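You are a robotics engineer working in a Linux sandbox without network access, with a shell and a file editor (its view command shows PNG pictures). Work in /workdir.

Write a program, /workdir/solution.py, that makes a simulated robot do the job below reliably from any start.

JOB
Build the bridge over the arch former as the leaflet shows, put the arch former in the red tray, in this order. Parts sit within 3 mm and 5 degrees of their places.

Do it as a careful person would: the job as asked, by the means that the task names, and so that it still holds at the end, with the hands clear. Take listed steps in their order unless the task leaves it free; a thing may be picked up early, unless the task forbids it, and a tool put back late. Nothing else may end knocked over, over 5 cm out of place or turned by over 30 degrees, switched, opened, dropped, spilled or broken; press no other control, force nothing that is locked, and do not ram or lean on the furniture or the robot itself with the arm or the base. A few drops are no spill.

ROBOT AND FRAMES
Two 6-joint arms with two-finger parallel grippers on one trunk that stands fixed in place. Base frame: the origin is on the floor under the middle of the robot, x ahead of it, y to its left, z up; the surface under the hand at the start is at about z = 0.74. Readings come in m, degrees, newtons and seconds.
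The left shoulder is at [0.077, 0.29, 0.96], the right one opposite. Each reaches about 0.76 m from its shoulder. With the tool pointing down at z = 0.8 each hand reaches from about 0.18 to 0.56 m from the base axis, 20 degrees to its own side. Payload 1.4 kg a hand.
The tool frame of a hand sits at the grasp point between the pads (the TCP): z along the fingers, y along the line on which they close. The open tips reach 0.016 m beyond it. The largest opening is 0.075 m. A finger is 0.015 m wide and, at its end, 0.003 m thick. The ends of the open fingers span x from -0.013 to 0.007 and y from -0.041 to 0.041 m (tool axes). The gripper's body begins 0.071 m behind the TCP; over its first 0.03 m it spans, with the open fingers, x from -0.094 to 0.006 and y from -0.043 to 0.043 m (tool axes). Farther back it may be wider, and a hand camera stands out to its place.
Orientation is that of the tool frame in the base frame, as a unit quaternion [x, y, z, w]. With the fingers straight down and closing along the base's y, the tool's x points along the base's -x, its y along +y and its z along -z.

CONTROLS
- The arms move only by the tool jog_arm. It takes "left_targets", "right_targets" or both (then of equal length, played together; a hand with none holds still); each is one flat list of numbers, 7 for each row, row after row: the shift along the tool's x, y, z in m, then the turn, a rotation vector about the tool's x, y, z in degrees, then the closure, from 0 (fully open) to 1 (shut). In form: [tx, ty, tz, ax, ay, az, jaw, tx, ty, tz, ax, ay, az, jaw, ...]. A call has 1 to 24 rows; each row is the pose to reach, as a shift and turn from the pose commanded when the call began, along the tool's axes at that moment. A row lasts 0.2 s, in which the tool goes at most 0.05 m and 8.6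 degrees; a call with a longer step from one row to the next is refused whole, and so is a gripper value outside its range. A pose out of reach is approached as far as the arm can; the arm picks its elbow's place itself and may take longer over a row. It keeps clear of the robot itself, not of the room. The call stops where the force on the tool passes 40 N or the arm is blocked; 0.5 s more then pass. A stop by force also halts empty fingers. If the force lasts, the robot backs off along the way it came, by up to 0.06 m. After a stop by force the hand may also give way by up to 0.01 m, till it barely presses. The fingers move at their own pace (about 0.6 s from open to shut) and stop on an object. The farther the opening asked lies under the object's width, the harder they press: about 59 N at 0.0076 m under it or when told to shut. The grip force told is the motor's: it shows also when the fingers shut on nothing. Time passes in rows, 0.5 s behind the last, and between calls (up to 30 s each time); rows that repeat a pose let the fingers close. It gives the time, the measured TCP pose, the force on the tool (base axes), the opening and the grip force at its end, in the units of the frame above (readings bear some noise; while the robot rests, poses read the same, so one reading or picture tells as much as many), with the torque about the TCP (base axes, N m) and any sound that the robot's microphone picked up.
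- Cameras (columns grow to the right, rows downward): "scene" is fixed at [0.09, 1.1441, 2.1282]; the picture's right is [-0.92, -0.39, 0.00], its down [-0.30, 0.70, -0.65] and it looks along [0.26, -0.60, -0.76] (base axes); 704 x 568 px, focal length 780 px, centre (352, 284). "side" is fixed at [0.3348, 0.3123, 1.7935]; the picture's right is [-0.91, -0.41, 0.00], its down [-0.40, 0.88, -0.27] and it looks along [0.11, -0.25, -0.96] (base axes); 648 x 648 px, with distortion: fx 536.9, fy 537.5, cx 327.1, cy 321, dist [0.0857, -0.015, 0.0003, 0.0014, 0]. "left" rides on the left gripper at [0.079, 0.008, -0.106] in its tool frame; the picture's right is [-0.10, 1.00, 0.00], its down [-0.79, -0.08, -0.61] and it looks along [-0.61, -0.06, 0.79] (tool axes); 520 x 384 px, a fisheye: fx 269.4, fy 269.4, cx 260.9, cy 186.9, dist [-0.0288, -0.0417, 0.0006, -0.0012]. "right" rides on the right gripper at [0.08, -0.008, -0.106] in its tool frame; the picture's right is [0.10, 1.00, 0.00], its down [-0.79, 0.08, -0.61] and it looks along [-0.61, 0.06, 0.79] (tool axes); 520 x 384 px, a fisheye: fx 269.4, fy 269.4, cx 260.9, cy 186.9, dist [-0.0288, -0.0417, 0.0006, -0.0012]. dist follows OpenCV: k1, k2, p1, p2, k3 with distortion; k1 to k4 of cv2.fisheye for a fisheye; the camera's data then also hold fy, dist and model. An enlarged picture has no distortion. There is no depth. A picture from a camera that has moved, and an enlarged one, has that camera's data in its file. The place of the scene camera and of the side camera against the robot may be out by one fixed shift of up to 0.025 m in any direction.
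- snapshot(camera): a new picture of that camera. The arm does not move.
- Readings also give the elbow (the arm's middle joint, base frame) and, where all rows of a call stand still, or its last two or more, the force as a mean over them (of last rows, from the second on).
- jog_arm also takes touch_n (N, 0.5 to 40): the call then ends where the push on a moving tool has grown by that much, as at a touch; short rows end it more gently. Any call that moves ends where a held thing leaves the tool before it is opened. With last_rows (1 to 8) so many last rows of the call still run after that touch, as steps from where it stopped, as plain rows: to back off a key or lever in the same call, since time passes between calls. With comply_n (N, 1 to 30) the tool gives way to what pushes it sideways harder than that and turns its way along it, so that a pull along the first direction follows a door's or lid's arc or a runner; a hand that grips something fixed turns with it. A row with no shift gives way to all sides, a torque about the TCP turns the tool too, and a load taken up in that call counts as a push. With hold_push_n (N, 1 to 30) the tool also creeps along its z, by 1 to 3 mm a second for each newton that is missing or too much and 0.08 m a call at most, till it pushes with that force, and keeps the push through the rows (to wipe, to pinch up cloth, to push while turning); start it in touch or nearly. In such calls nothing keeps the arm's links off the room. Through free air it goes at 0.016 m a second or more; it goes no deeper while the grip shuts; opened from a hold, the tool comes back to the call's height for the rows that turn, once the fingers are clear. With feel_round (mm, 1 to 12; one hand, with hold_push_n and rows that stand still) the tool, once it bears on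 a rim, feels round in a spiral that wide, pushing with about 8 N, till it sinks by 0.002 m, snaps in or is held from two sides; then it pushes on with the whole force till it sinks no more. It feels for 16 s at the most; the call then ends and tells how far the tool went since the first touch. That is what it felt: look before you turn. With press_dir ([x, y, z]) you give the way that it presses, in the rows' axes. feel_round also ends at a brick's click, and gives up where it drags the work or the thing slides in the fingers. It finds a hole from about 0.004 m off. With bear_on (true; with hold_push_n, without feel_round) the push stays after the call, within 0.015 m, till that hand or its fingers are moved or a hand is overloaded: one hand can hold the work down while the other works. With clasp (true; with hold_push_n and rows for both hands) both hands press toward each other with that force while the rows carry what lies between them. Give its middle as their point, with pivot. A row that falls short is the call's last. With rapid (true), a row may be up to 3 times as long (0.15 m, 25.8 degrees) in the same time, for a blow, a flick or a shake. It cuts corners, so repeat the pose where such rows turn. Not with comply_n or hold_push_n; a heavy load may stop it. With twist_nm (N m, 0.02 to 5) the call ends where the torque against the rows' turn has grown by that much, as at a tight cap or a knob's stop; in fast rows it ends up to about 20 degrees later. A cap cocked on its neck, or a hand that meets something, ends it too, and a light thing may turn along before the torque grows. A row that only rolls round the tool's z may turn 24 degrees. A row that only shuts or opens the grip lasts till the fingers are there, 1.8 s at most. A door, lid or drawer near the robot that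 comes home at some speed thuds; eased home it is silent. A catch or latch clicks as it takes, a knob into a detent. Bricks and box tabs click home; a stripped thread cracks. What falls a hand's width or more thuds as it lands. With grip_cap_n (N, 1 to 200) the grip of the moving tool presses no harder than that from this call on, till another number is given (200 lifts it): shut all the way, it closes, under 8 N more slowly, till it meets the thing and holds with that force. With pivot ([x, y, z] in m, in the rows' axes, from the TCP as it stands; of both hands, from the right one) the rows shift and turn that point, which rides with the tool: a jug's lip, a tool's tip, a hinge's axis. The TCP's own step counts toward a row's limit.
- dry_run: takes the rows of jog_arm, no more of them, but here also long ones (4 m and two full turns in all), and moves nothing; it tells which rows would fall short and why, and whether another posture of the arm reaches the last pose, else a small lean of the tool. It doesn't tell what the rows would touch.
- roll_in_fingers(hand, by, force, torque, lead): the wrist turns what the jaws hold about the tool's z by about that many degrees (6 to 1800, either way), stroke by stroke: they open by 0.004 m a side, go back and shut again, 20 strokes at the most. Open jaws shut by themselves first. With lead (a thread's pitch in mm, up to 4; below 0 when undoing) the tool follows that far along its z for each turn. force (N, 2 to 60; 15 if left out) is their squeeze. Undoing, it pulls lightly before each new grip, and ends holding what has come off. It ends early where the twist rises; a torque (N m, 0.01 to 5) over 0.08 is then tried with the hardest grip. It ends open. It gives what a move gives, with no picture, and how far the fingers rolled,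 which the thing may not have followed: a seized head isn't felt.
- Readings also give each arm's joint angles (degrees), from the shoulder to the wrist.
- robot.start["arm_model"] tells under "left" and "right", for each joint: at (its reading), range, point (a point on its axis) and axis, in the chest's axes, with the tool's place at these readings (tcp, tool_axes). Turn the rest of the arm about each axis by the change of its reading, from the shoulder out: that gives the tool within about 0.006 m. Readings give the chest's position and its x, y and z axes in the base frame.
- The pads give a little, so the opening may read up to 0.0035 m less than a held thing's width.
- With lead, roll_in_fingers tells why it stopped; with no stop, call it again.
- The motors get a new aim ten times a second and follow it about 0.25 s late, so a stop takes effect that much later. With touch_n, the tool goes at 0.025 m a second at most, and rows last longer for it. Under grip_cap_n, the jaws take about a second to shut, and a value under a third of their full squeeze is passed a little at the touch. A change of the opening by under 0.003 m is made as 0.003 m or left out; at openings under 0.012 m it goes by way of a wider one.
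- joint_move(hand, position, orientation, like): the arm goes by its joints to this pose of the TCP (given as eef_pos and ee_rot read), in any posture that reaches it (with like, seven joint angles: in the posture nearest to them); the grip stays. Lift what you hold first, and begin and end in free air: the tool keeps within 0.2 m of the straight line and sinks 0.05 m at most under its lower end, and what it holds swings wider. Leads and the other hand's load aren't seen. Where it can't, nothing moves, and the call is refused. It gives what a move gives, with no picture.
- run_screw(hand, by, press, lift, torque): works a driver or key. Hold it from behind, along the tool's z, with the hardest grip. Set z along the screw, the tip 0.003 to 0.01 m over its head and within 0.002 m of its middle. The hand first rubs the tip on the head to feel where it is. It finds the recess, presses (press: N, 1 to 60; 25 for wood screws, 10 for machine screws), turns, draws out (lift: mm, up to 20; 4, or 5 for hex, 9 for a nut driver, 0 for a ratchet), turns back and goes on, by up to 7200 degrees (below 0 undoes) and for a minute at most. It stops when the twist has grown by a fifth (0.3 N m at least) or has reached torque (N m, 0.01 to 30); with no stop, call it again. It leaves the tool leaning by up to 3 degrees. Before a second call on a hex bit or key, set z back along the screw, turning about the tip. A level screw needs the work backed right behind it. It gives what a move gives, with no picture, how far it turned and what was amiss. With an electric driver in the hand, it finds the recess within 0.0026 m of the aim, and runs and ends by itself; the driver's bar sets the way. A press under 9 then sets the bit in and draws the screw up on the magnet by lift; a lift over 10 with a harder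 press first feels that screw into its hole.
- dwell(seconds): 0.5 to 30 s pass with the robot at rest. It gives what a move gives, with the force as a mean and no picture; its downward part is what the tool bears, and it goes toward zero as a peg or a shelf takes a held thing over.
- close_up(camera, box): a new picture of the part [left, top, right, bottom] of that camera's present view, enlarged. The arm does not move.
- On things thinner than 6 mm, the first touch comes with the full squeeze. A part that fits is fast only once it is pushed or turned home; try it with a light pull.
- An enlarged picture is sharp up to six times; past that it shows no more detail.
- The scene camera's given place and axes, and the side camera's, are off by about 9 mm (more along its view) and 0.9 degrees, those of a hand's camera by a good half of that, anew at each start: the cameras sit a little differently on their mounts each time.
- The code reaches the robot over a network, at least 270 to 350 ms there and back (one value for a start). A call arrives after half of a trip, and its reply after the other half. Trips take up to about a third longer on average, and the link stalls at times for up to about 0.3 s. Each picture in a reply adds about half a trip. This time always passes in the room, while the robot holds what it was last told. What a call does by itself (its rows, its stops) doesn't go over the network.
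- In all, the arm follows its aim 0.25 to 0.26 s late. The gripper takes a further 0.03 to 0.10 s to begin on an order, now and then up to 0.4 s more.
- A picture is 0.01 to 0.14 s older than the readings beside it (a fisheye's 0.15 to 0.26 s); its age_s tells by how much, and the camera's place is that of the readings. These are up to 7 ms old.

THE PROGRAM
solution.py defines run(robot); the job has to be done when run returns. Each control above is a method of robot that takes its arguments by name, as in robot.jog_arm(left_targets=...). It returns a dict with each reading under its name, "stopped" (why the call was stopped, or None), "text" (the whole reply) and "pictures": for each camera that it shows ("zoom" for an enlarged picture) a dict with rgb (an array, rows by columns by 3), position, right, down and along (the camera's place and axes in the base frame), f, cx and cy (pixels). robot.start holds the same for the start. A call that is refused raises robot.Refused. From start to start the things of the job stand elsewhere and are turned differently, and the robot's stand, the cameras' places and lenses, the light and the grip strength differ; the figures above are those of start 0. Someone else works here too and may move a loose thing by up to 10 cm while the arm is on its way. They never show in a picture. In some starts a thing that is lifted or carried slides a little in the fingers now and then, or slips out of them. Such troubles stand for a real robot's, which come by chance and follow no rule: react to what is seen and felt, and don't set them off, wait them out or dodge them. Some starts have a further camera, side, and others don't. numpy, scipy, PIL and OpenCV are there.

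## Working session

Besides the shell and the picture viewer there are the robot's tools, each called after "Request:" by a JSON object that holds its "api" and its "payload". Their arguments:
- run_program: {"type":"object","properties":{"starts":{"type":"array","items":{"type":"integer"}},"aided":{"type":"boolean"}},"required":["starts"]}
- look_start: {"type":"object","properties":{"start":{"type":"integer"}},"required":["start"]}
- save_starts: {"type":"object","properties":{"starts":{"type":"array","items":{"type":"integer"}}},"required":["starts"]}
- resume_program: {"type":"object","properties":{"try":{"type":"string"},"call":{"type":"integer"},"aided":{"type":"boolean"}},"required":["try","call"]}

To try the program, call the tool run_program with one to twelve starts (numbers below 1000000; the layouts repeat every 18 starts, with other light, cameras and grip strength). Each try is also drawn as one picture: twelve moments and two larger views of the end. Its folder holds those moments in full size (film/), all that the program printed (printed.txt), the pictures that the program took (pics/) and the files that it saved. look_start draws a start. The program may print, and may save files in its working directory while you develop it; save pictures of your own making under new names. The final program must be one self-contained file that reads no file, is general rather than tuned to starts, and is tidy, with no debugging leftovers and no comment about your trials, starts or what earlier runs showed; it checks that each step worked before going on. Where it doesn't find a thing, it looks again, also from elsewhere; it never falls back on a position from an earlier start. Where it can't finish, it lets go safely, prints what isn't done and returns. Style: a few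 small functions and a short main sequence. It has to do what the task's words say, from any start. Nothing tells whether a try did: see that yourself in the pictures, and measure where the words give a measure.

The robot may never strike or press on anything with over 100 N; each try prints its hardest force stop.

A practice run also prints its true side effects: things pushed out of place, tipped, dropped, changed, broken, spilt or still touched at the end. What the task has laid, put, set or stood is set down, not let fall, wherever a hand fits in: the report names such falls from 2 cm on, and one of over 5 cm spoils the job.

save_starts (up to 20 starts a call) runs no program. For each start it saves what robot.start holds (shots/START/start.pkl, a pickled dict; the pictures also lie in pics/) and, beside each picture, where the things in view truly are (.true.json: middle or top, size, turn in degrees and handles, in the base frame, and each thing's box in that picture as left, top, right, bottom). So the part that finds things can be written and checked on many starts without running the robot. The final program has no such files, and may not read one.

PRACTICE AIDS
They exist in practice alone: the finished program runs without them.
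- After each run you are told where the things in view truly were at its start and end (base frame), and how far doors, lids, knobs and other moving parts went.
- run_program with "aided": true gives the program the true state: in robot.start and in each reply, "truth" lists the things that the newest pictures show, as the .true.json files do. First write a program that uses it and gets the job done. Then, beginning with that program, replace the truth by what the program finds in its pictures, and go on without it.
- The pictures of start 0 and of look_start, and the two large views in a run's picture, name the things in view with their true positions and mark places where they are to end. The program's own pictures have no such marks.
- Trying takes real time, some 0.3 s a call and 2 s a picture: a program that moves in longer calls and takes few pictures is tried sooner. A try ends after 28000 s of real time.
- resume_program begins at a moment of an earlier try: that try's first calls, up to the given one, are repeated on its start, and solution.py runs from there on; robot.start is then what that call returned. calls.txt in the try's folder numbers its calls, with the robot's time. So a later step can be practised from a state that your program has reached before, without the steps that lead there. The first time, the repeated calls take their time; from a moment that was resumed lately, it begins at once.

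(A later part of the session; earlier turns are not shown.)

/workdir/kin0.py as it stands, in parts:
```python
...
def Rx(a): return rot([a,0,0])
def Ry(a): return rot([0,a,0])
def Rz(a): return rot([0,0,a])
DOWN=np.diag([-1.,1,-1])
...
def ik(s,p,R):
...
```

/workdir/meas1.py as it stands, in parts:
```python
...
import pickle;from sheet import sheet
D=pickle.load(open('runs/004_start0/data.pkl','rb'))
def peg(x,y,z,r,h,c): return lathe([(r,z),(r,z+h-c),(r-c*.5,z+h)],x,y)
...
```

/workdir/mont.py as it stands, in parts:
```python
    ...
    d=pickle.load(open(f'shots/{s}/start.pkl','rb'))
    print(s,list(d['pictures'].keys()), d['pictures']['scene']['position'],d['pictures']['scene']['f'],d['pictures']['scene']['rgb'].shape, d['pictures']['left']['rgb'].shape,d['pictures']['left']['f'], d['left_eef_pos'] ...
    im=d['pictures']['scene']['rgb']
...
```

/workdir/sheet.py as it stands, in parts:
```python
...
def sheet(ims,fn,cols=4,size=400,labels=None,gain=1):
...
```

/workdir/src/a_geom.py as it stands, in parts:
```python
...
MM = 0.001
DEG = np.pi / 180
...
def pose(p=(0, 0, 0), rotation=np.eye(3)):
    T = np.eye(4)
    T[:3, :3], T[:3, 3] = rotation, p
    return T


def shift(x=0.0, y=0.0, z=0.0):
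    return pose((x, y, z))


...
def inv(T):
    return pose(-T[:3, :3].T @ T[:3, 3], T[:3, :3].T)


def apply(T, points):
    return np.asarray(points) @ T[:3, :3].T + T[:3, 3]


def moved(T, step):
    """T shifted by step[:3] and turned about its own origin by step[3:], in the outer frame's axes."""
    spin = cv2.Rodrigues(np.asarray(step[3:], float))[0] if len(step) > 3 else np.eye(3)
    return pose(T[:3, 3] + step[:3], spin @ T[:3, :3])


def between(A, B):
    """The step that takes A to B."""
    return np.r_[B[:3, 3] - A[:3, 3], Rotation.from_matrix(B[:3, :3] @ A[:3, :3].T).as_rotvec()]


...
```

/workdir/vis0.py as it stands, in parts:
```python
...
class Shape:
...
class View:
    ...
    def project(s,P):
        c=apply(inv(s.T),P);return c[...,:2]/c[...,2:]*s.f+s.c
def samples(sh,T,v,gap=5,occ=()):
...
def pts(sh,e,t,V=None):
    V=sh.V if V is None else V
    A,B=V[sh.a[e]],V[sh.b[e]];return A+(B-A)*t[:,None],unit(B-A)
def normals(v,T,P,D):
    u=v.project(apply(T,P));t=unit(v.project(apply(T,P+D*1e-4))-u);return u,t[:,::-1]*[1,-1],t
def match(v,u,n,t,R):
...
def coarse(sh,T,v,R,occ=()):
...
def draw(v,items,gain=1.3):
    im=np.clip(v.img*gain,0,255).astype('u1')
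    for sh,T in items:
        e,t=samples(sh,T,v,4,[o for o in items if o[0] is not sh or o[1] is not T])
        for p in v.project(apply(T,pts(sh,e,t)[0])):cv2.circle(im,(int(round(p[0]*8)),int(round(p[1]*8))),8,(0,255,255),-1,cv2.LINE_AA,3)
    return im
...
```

View /workdir/pics/v.png

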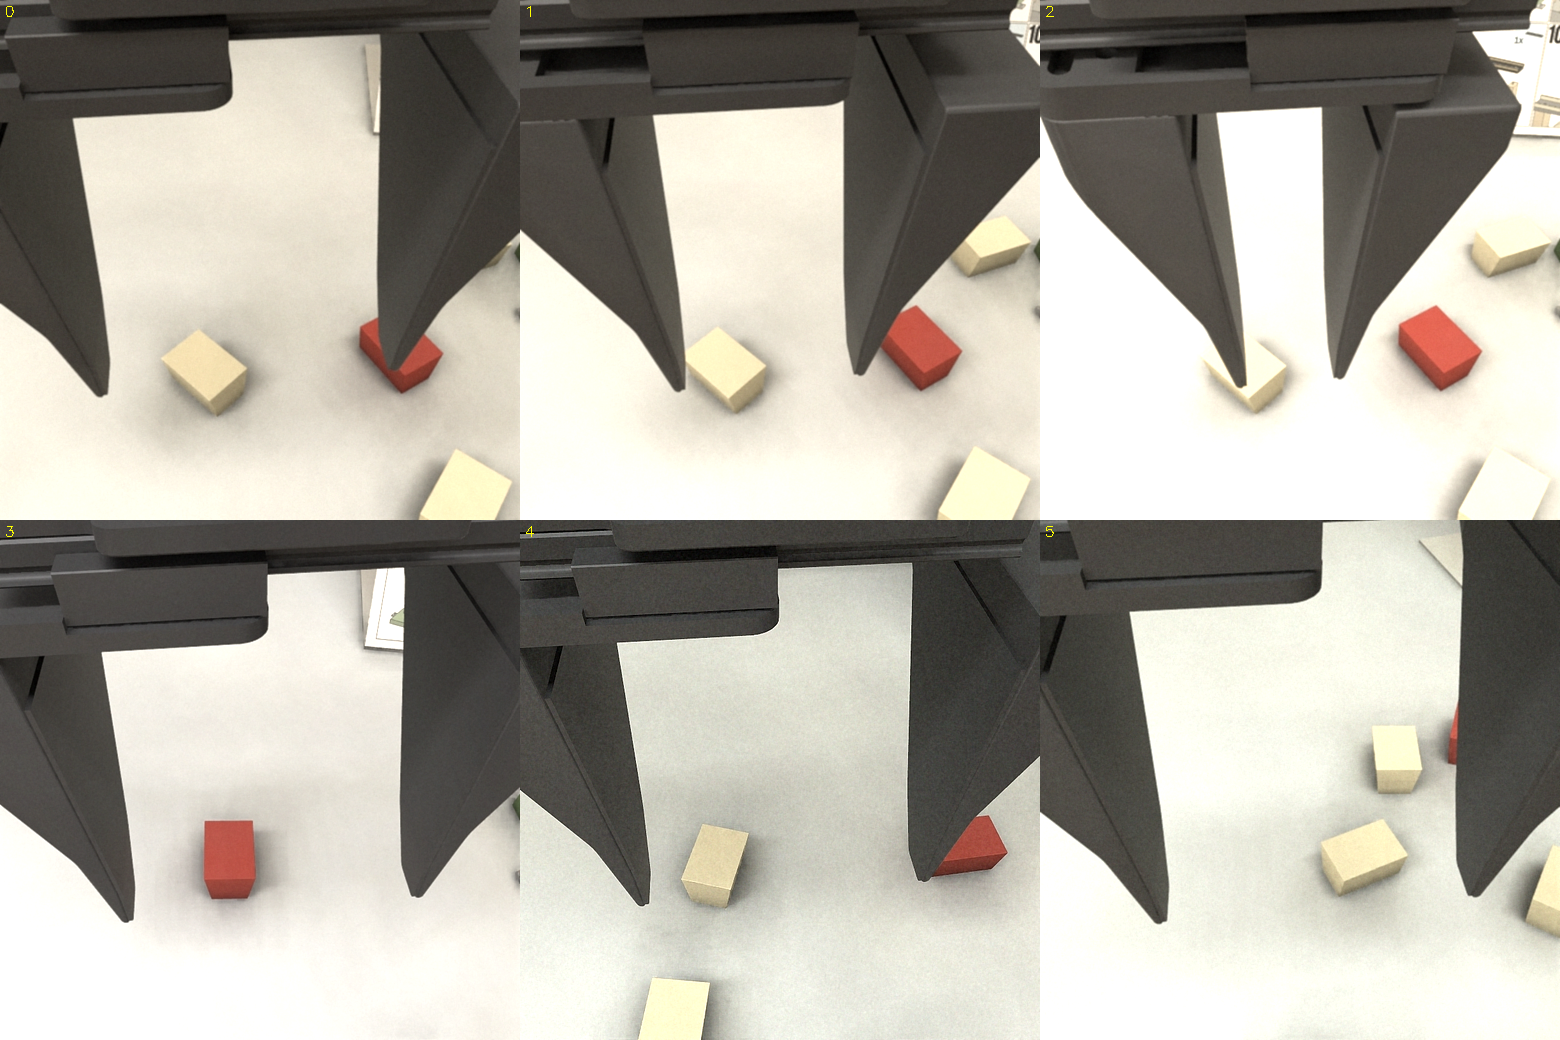

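```bash
cd /workdir; cat > kcal2.py <<'EOF'
from vis0 import *
import pickle,kin0
from kin0 import Rx,Ry,Rz,DOWN
res=pickle.load(open('kcal.pkl','rb'))
def chain(s,q):
    R=Rz(-s*q[0]);p=np.array([.06,.3*s,.96]);P=[p];A=[-s*Z];p=p+R@[.02,0,0]
    P+=[p];A+=[R[:,1]];R=R@Ry(q[1]);p=p+R@[0,0,.264]
    P+=[p];A+=[R[:,1]];R=R@Ry(q[2]-np.pi/2);p=p+R@[.245,0,.06]
    P+=[p];A+=[R[:,1]];R=R@Ry(q[3]-np.pi/2);p=p+R@[0,0,-.074]
    P+=[p];A+=[s*R[:,0]];R=R@Rx(s*(q[4]-np.pi/2));P+=[p];A+=[s*R[:,2]];R=R@Rz(s*q[5])@DOWN
    return np.array(P),np.array(A),pose(p+R@[.044,0,.1663],R)
def torque(s,q):
    P,A,T=chain(s,q)
    c=[(P[1]+P[2])/2,(P[2]+P[3])/2,P[4],P[4]+.07*T[:3,2]];m=[1.2,1.0,.8,.7];first=[1,2,3,5]
    return np.array([sum(mm*np.cross(cc-P[j],-9.8*Z)@A[j] for cc,mm,f in zip(c,m,first) if j<=f) for j in range(6)])
if __name__=='__main__':
 for mode in(0,1,2):
  print('mode',mode)
  for st in(0,1,9,5):
    rows={h:[a for a in res[st,h] if a[0]>(.6 if st==0 else .74)] for h in('left','right')}
    pre={h:[(kin0.ik(s,a[3][:3,3],a[3][:3,:3])[0],) for a in rows[h]] for h,s in(('left',1),('right',-1))}
    tq={h:[torque(s,q[0]) for q in pre[h]] for h,s in(('left',1),('right',-1))}
    def f(x,show=False):
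        o=[]
        for i,(h,s) in enumerate((('left',1),('right',-1))):
            p=x[2+24*i:26+24*i];E=[]
            for a,(q,),t in zip(rows[h],pre[h],tq[h]):
                dq=p[:6]+(p[12:18]*t if mode>0 else 0)+(p[18:24]*np.tanh(t/.05) if mode>1 else 0)
                T=chain(s,q+dq*DEG)[2]@moved(inv(a[3])@a[2],p[6:12]*[MM,MM,MM,DEG,DEG,DEG])
                tcp=inv(a[2])@a[3]
                E.append(between(T@tcp,shift(x[0]*MM,x[1]*MM)@a[1]@tcp)/[MM,MM,MM,DEG,DEG,DEG])
            E=np.array(E);o+=[(E/[1,1,1,.3,.3,.3]).ravel(),p[:6]/2,p[6:9]/4,p[9:12]/.6,p[12:18]/[1,.3,.3,1,1,1],p[18:]/.7]
            if show:print(st,h,len(E),'rms',E.std(0).round(2),'off',p[:6].round(1),'cam',p[6:12].round(1),'k',p[13:17].round(2),p[22].round(2),x[:2].round(1))
        return np.concatenate(o+[x[:2]/10])
    r=least_squares(f,np.zeros(50),loss='soft_l1');f(r.x,True)
 for k in res: 
    a=res[k][0];print(k,(inv(a[3])@a[2])[:3].ravel())
EOF
time python3 kcal2.py
```

```text
mode 0
0 left 16 rms [0.56 0.95 0.77 0.24 0.21 0.16] off [ 0.1  0.3 -0.1 -0.9  0.6  0.6] cam [-0.3 -2.4 -3.6  0.3  0.2  0.1] k [-0.  0.  0. -0.] 0.0 [4.9 0.3]
0 right 16 rms [0.74 0.66 0.65 0.1  0.12 0.23] off [-1.1  0.5  0.1 -0.7 -2.3 -1.6] cam [-3.4 -2.8 -0.1  0.2  0.1  0. ] k [0. 0. 0. 0.] 0.0 [4.9 0.3]
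1 left 3 rms [0.53 0.64 0.36 0.1  0.08 0.12] off [-1.1  3.2 -5.1  6.1 -1.2 -2.1] cam [ 0.8  4.3 -0.  -0.5  0.4 -0. ] k [ 0.  0.  0. -0.] -0.0 [-1.8 -1.8]
1 right 16 rms [1.01 0.79 0.53 0.16 0.22 0.17] off [ 0.4 -0.2  0.6 -0.2  1.3 -3.6] cam [ 6.  -4.3 -0.5  0.1 -0.1 -0. ] k [0. 0. 0. 0.] 0.0 [-1.8 -1.8]
9 left 6 rms [0.79 2.25 2.68 0.35 0.35 0.19] off [-2.   2.1 -2.5  2.4 -0.4 -5.3] cam [ 0.4  2.9 -3.1  0.9  1.1  0. ] k [ 0. -0. -0.  0.] -0.0 [10.3  3.5]
9 right 16 rms [0.69 0.97 0.7  0.18 0.24 0.15] off [ 1.2  0.2  0.1 -3.6  1.9  0.1] cam [-1.1  1.3 -1.   0.4 -0.1 -0. ] k [0. 0. 0. 0.] 0.0 [10.3  3.5]
5 left 15 rms [0.5  0.89 0.71 0.15 0.23 0.18] off [-0.3  1.1 -1.   2.1  1.7 -2.8] cam [-7.8  4.7  6.3  0.1  0.4 -0. ] k [ 0. -0. -0. -0.] 0.0 [0.7 7.5]
5 right 10 rms [2.14 1.74 2.67 0.5  0.3  0.2 ] off [ 0.8  0.1  0.5 -4.1 -1.3 -1.9] cam [ 14.5   4.9 -22.3   0.4  -0.6  -0.3] k [0. 0. 0. 0.] 0.0 [0.7 7.5]
mode 1
0 left 16 rms [0.57 0.96 0.76 0.24 0.18 0.16] off [ 0.1  0.   0.3 -0.9  0.6  0.6] cam [ 0.  -2.4 -2.8  0.3  0.2  0.1] k [ 0.02 -0.1   0.33  0.4 ] 0.0 [4.7 0.3]
0 right 16 rms [0.73 0.66 0.64 0.08 0.11 0.19] off [-1.1  0.3  0.1 -0.6 -2.3 -1.6] cam [-3.3 -2.8  0.9  0.2  0.   0. ] k [ 0.01 -0.    0.19  0.91] 0.0 [4.7 0.3]
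1 left 3 rms [0.58 0.64 0.5  0.08 0.04 0.12] off [-1.2  1.6 -3.9  6.  -1.1 -2.2] cam [ 1.1  3.9  0.  -0.4  0.4  0. ] k [ 0.18 -0.29  0.66 -0.18] 0.0 [-1.3 -1.9]
1 right 16 rms [0.98 0.8  0.5  0.12 0.22 0.17] off [ 0.3 -0.3  0.4 -0.3  1.2 -3.6] cam [ 6.  -4.3  0.6  0.1 -0.1 -0. ] k [0.01 0.   0.4  0.54] 0.0 [-1.3 -1.9]
9 left 6 rms [0.88 2.22 0.54 0.49 0.32 0.2 ] off [-1.9  4.7 -2.4  2.6 -0.6 -5.3] cam [ 0.7  1.5 -3.2  0.7  1.   0.1] k [-0.21 -0.23  0.46 -0.19] 0.0 [11.3  0.6]
9 right 16 rms [0.51 0.86 0.59 0.13 0.12 0.12] off [ 0.9 -0.7  0.3 -3.5  2.1 -0.1] cam [-1.2  0.5  0.2  0.1 -0.1 -0. ] k [0.06 0.   0.11 1.13] 0.0 [11.3  0.6]
5 left 15 rms [0.46 0.88 0.69 0.13 0.19 0.16] off [-0.1  1.1 -1.3  1.9  1.8 -2.7] cam [-7.6  4.5  7.2  0.2  0.3 -0. ] k [-0.    0.01  0.54  0.38] 0.0 [0.1 6. ]
5 right 10 rms [2.16 1.8  2.34 0.51 0.33 0.19] off [ 0.5 -2.   0.6 -4.1 -1.7 -2.1] cam [ 14.2   5.7 -21.3   0.6  -0.4  -0.4] k [ 0.13  0.12 -0.31 -0.08] 0.0 [0.1 6. ]
mode 2
0 left 16 rms [0.57 0.93 0.76 0.25 0.17 0.17] off [ 0.1 -0.   0.3 -0.8  0.6  0.6] cam [-0.  -2.5 -2.6  0.3  0.1  0.1] k [ 0.02 -0.1   0.36 -0.1 ] 0.14 [4.6 0.3]
0 right 16 rms [0.75 0.64 0.64 0.08 0.11 0.19] off [-1.1  0.2  0.2 -0.5 -2.3 -1.5] cam [-3.2 -2.8  1.1  0.2 -0.   0. ] k [ 0.01 -0.01  0.22  0.24] 0.14 [4.6 0.3]
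1 left 3 rms [0.58 0.6  0.47 0.08 0.04 0.12] off [-1.2  1.5 -3.7  5.7 -1.  -2.2] cam [ 1.2  3.9 -0.2 -0.4  0.4  0. ] k [ 0.18 -0.28  0.64 -0.11] -0.18 [-1.4 -1.9]
1 right 16 rms [0.99 0.81 0.5  0.13 0.22 0.16] off [ 0.3 -0.4  0.4 -0.2  1.2 -3.6] cam [ 6.  -4.3  0.9  0.1 -0.1 -0. ] k [0.01 0.   0.42 0.21] 0.08 [-1.4 -1.9]
9 left 6 rms [0.86 2.22 0.53 0.48 0.31 0.21] off [-1.9  4.5 -2.2  2.4 -0.6 -5.3] cam [ 0.7  1.5 -3.3  0.6  1.   0.1] k [-0.2  -0.22  0.43 -0.13] -0.04 [11.1  0.6]
9 right 16 rms [0.51 0.89 0.59 0.14 0.12 0.12] off [ 1.  -0.7  0.3 -3.6  2.1 -0.1] cam [-1.1  0.5  0.3  0.1 -0.1 -0. ] k [ 0.07 -0.    0.12  0.54] 0.12 [11.1  0.6]
5 left 15 rms [0.45 0.87 0.69 0.12 0.19 0.14] off [-0.1  1.  -1.2  1.8  1.8 -2.7] cam [-7.6  4.6  7.5  0.2  0.3 -0. ] k [-0.    0.02  0.56 -0.07] 0.14 [-0.   5.8]
5 right 10 rms [2.18 1.81 2.34 0.5  0.34 0.19] off [ 0.5 -1.8  0.6 -3.9 -1.7 -2.1] cam [ 14.3   5.7 -21.4   0.6  -0.4  -0.4] k [ 0.13  0.12 -0.32 -0.06] -0.02 [-0.   5.8]
(0, 'left') [-0.095 -0.788 -0.609  0.079  0.995 -0.076 -0.057  0.008 -0.001 -0.611  0.791 -0.106]
(0, 'right') [ 0.1   -0.787 -0.609  0.079  0.995  0.078  0.061 -0.008 -0.001 -0.612  0.791 -0.106]
(1, 'left') [-0.097 -0.786 -0.611  0.079  0.995 -0.078 -0.058  0.008 -0.002 -0.614  0.79  -0.106]
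(1, 'right') [ 0.1   -0.786 -0.61   0.079  0.995  0.077  0.064 -0.008 -0.003 -0.614  0.79  -0.106]
(9, 'left') [-0.097 -0.787 -0.609  0.08   0.995 -0.077 -0.059  0.008 -0.    -0.612  0.791 -0.107]
(9, 'right') [ 0.097 -0.787 -0.609  0.079  0.995  0.077  0.059 -0.007  0.    -0.612  0.791 -0.107]
(5, 'left') [-0.098 -0.786 -0.611  0.08   0.995 -0.078 -0.06   0.007 -0.001 -0.613  0.79  -0.107]
(5, 'right') [ 0.099 -0.787 -0.609  0.078  0.995  0.079  0.059 -0.008  0.001 -0.612  0.791 -0.105]
real	0m27.939s
user	0m48.722s
sys	0m0.052s
```

```bash
cd /workdir
cat > fing1.py <<'EOF'
from vis0 import *
import pickle;from sheet import sheet
D=pickle.load(open('runs/004_start0/data.pkl','rb'))
ims=[]
for i,ax,val in((45,1,-.045),(46,1,-.045),(43,0,0.),(44,0,0.),(48,0,-0.01)):
    r=D[i][2];v=View(D[i][3]);T=pose(r['left_eef_pos'],Rotation.from_quat(r['left_ee_rot']).as_matrix())
    print(i,apply(inv(T),v.T[:3,3]))
    eye=apply(inv(T),v.T[:3,3])
    if ax==1: val=abs(val)*np.sign(eye[1])
    a,z=np.meshgrid(np.arange(-120,100,.3) if ax==1 else np.arange(-110,110,.3),np.arange(-190,30,.3))
    P=np.stack([a,a*0+val*1000,z] if ax==1 else [a*0+val*1000,a,z],-1)*MM
    im=cv2.remap(np.clip((v.img/255)**.6*255,0,255).astype('u1'),v.project(apply(T,P)).astype('f4'),None,1)
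    for k in range(-120,120,20):
        x=int((k-a.min())/.3);cv2.line(im,(x,0),(x,800),(0,255,255),1);cv2.putText(im,str(k),(x+2,725),0,.45,(255,0,0))
    for k in range(-180,30,20):
        y=int((k+190)/.3);cv2.line(im,(0,y),(800,y),(0,255,255),1);cv2.putText(im,str(k),(2,y-2),0,.45,(255,0,0))
    ims.append(im)
sheet(ims[:4],'pics/v.png',2,734)
EOF
python3 fing1.py
```

```text
45 [-0.047 -0.318 -0.087]
46 [-0.047 -0.318 -0.087]
43 [ 0.318 -0.046 -0.087]
44 [ 0.318 -0.046 -0.087]
48 [-0.319  0.045 -0.088]
```

View /workdir/pics/v.png

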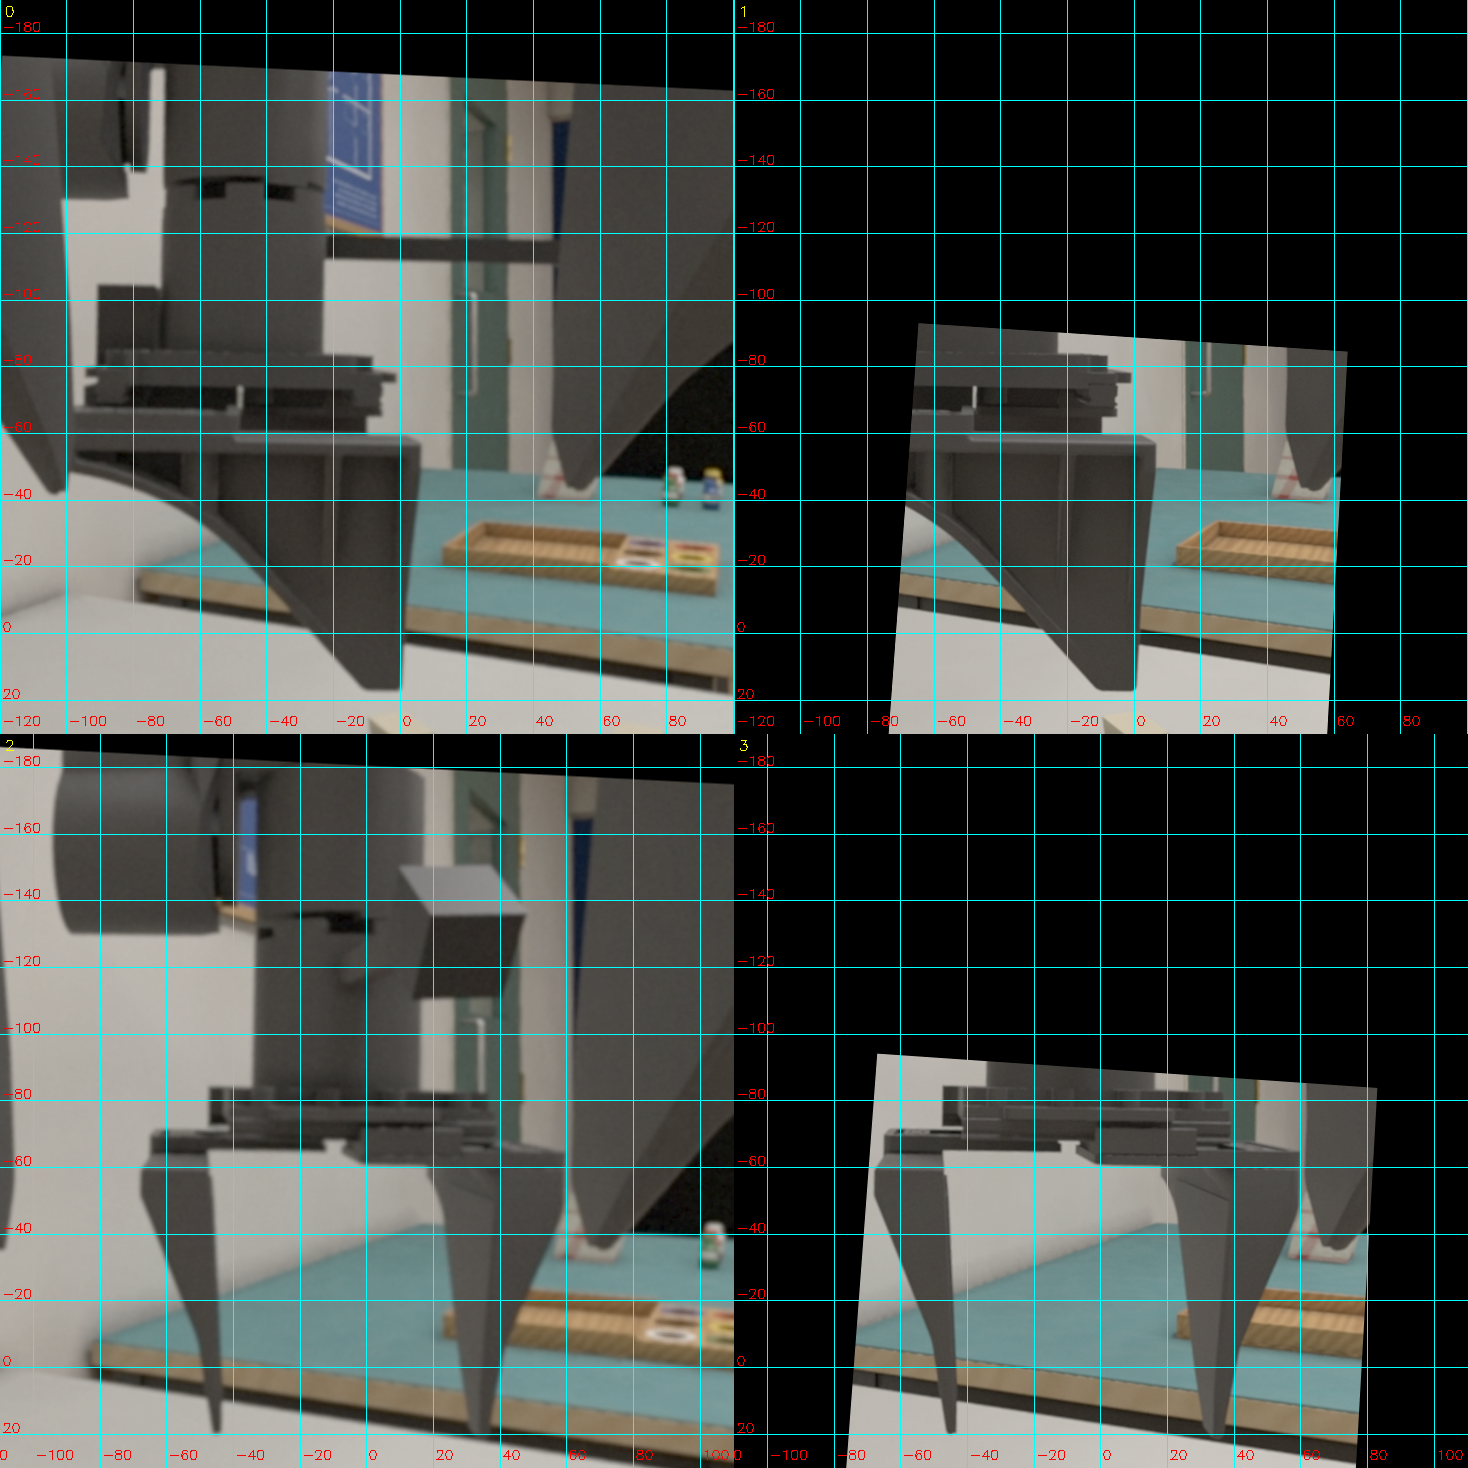

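```bash
cd /workdir; cat > fing2.py <<'EOF'
from vis0 import *
import pickle;from sheet import sheet
D=pickle.load(open('runs/004_start0/data.pkl','rb'))
def fingers(w,x0,x1,hyp,st,g0,gt,t0,zk,t1,t2):
    S=[]
    for s in(1,-1):
        def ring(z,t): 
            g=w/2+g0+(16-z)*gt
            return [(x,s*y,z) for x in(x0-(16-z)*hyp,x1+(16-z)*st) for y in(g,g+t)]
        S+=[np.array(ring(16,t0)+ring(zk,t1)),np.array(ring(zk,t1)+ring(-28,t2))]
    return Shape(S)
par=dict(x0=-6,x1=6,hyp=.88,st=.04,g0=0,gt=.04,t0=2.5,zk=-8,t1=5.5,t2=12)
tcp=lambda r,h:pose(r[h+'_eef_pos'],Rotation.from_quat(r[h+'_ee_rot']).as_matrix())
obs=[];Ts=[]
for s in(0,1,9,5):
    C,st,data=pickle.load(open(f'runs/005_start{s}/data.pkl','rb'))
    for h in('left','right'):
        for tag,hh,r,z in [d for d in data if d[0]=='finger' and d[1]==h][:3]:
            v=View(z);v.T=inv(tcp(r,h))@v.T;obs.append((v,r[h+'_grip_width']*1000,len(Ts)))
        Ts.append(np.eye(4))
    del data
for i in(44,46,48):
    v=View(D[i][3]);v.T=inv(tcp(D[i][2],'left'))@v.T;obs.append((v,75,len(Ts)));Ts.append(np.eye(4))
def sil(sh,T,v):
    e,t=samples(sh,T,v,4);P,Dd=pts(sh,e,t);u,n,tt=normals(v,T,P,Dd)
    m=np.zeros(v.img.shape[:2],'u1')
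    for k in range(4):cv2.fillConvexPoly(m,cv2.convexHull(v.project(apply(T,sh.V[8*k:8*k+8])).round().astype('i4')),1)
    m=cv2.erode(m,np.ones((5,5)));ok=(m[u[:,1].astype(int),u[:,0].astype(int)]==0)&(P[:,2]>-.026)
    return e[ok],t[ok]
for j in range(len(Ts)):
    v,w,_=[o for o in obs if o[2]==j][0];sh=fingers(w,**par)
    Ts[j]=coarse(sh,Ts[j],v,60)
free=list(par)
for it in range(12):
    rows=[];rs=[];ws=[]
    for v,w,j in obs:
        sh=fingers(w,**par);T=Ts[j];e,t=sil(sh,T,v);P,Dd=pts(sh,e,t);u,n,tt=normals(v,T,P,Dd);d,wt=match(v,u,n,tt,[10,8,6,5,4,3,2][min(it,6)])
        J=np.zeros((len(e),len(free)+6*len(Ts)))
        for k,f in enumerate(free):J[:,k]=((v.project(apply(T,pts(sh,e,t,fingers(w,**{**par,f:par[f]+1e-3}).V)[0]))-u)*n).sum(1)/1e-3
        for k,s in enumerate(np.eye(6)):J[:,len(free)+6*j+k]=((v.project(apply(moved(T,s*1e-5),P))-u)*n).sum(1)/1e-5
        rows.append(J);rs.append(d);ws.append(wt*.3)
    J,d,w=np.vstack(rows),np.concatenate(rs),np.concatenate(ws);x=np.zeros(J.shape[1])
    L=np.diag([1]*len(free)+([1/.004**2]*3+[1/.008**2]*3)*8+([1/.01**2]*3+[1/.04**2]*3)*3);x0=np.r_[np.zeros(len(free)),np.concatenate([between(np.eye(4),T) for T in Ts])]
    L[1,1]=1e4
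    for k in range(6):
        ww=w/(1+((d-J@x)/(3 if it<5 else .7))**2);H=J.T@(J*ww[:,None])+L;x=np.linalg.solve(H,J.T@(ww*d)-L@x0)
    for k,n in enumerate(free):par[n]+=x[k]
    Ts=[moved(T,x[len(free)+6*i:][:6]) for i,T in enumerate(Ts)]
print({k:round(float(v),3) for k,v in par.items()},np.median(abs(d)),[round(o[1],1) for o in obs[:6]])
M=np.array([between(np.eye(4),T)/[MM,MM,MM,DEG,DEG,DEG] for T in Ts]);print(M.round(2),M[:8].mean(0))
sheet([draw(v,[(fingers(w,**par),Ts[j])],1.8) for v,w,j in [obs[i] for i in(0,2,21,24,25,26)]],'pics/v.png',3,520)
EOF
python3 fing2.py
```

```text
{'x0': -6.79, 'x1': 5.999, 'hyp': 0.825, 'st': -0.029, 'g0': -0.138, 'gt': 0.034, 't0': 3.224, 'zk': 0.865, 't1': 5.141, 't2': 13.723} 0.6581165194511414 [75.0, 45.0, 23.0, 75.0, 45.0, 23.0]
[[-0.45  2.18 -1.11 -0.46  0.04 -0.78]
 [ 2.02  2.9  -4.71 -0.09  0.05  0.01]
 [ 0.49 -3.66  1.03  0.34  0.28  0.05]
 [-5.63  5.97 -1.32  0.64  0.12  1.03]
 [-4.61 -1.73  2.29 -0.38 -0.26 -0.59]
 [ 0.68  1.07 -3.35 -0.12  0.13 -0.39]
 [ 7.18 -5.18 -8.43  0.26  0.1   0.2 ]
 [-8.44 -1.21 10.99 -0.35  0.03  0.32]
 [ 0.5  -5.59  1.85  1.04  2.27 -0.26]
 [-4.08  6.02  3.   -3.65 -0.16  1.69]
 [ 0.29  3.61  1.23 -1.49 -0.54 -0.61]] [-1.095  0.042 -0.575 -0.021  0.061 -0.018]
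```

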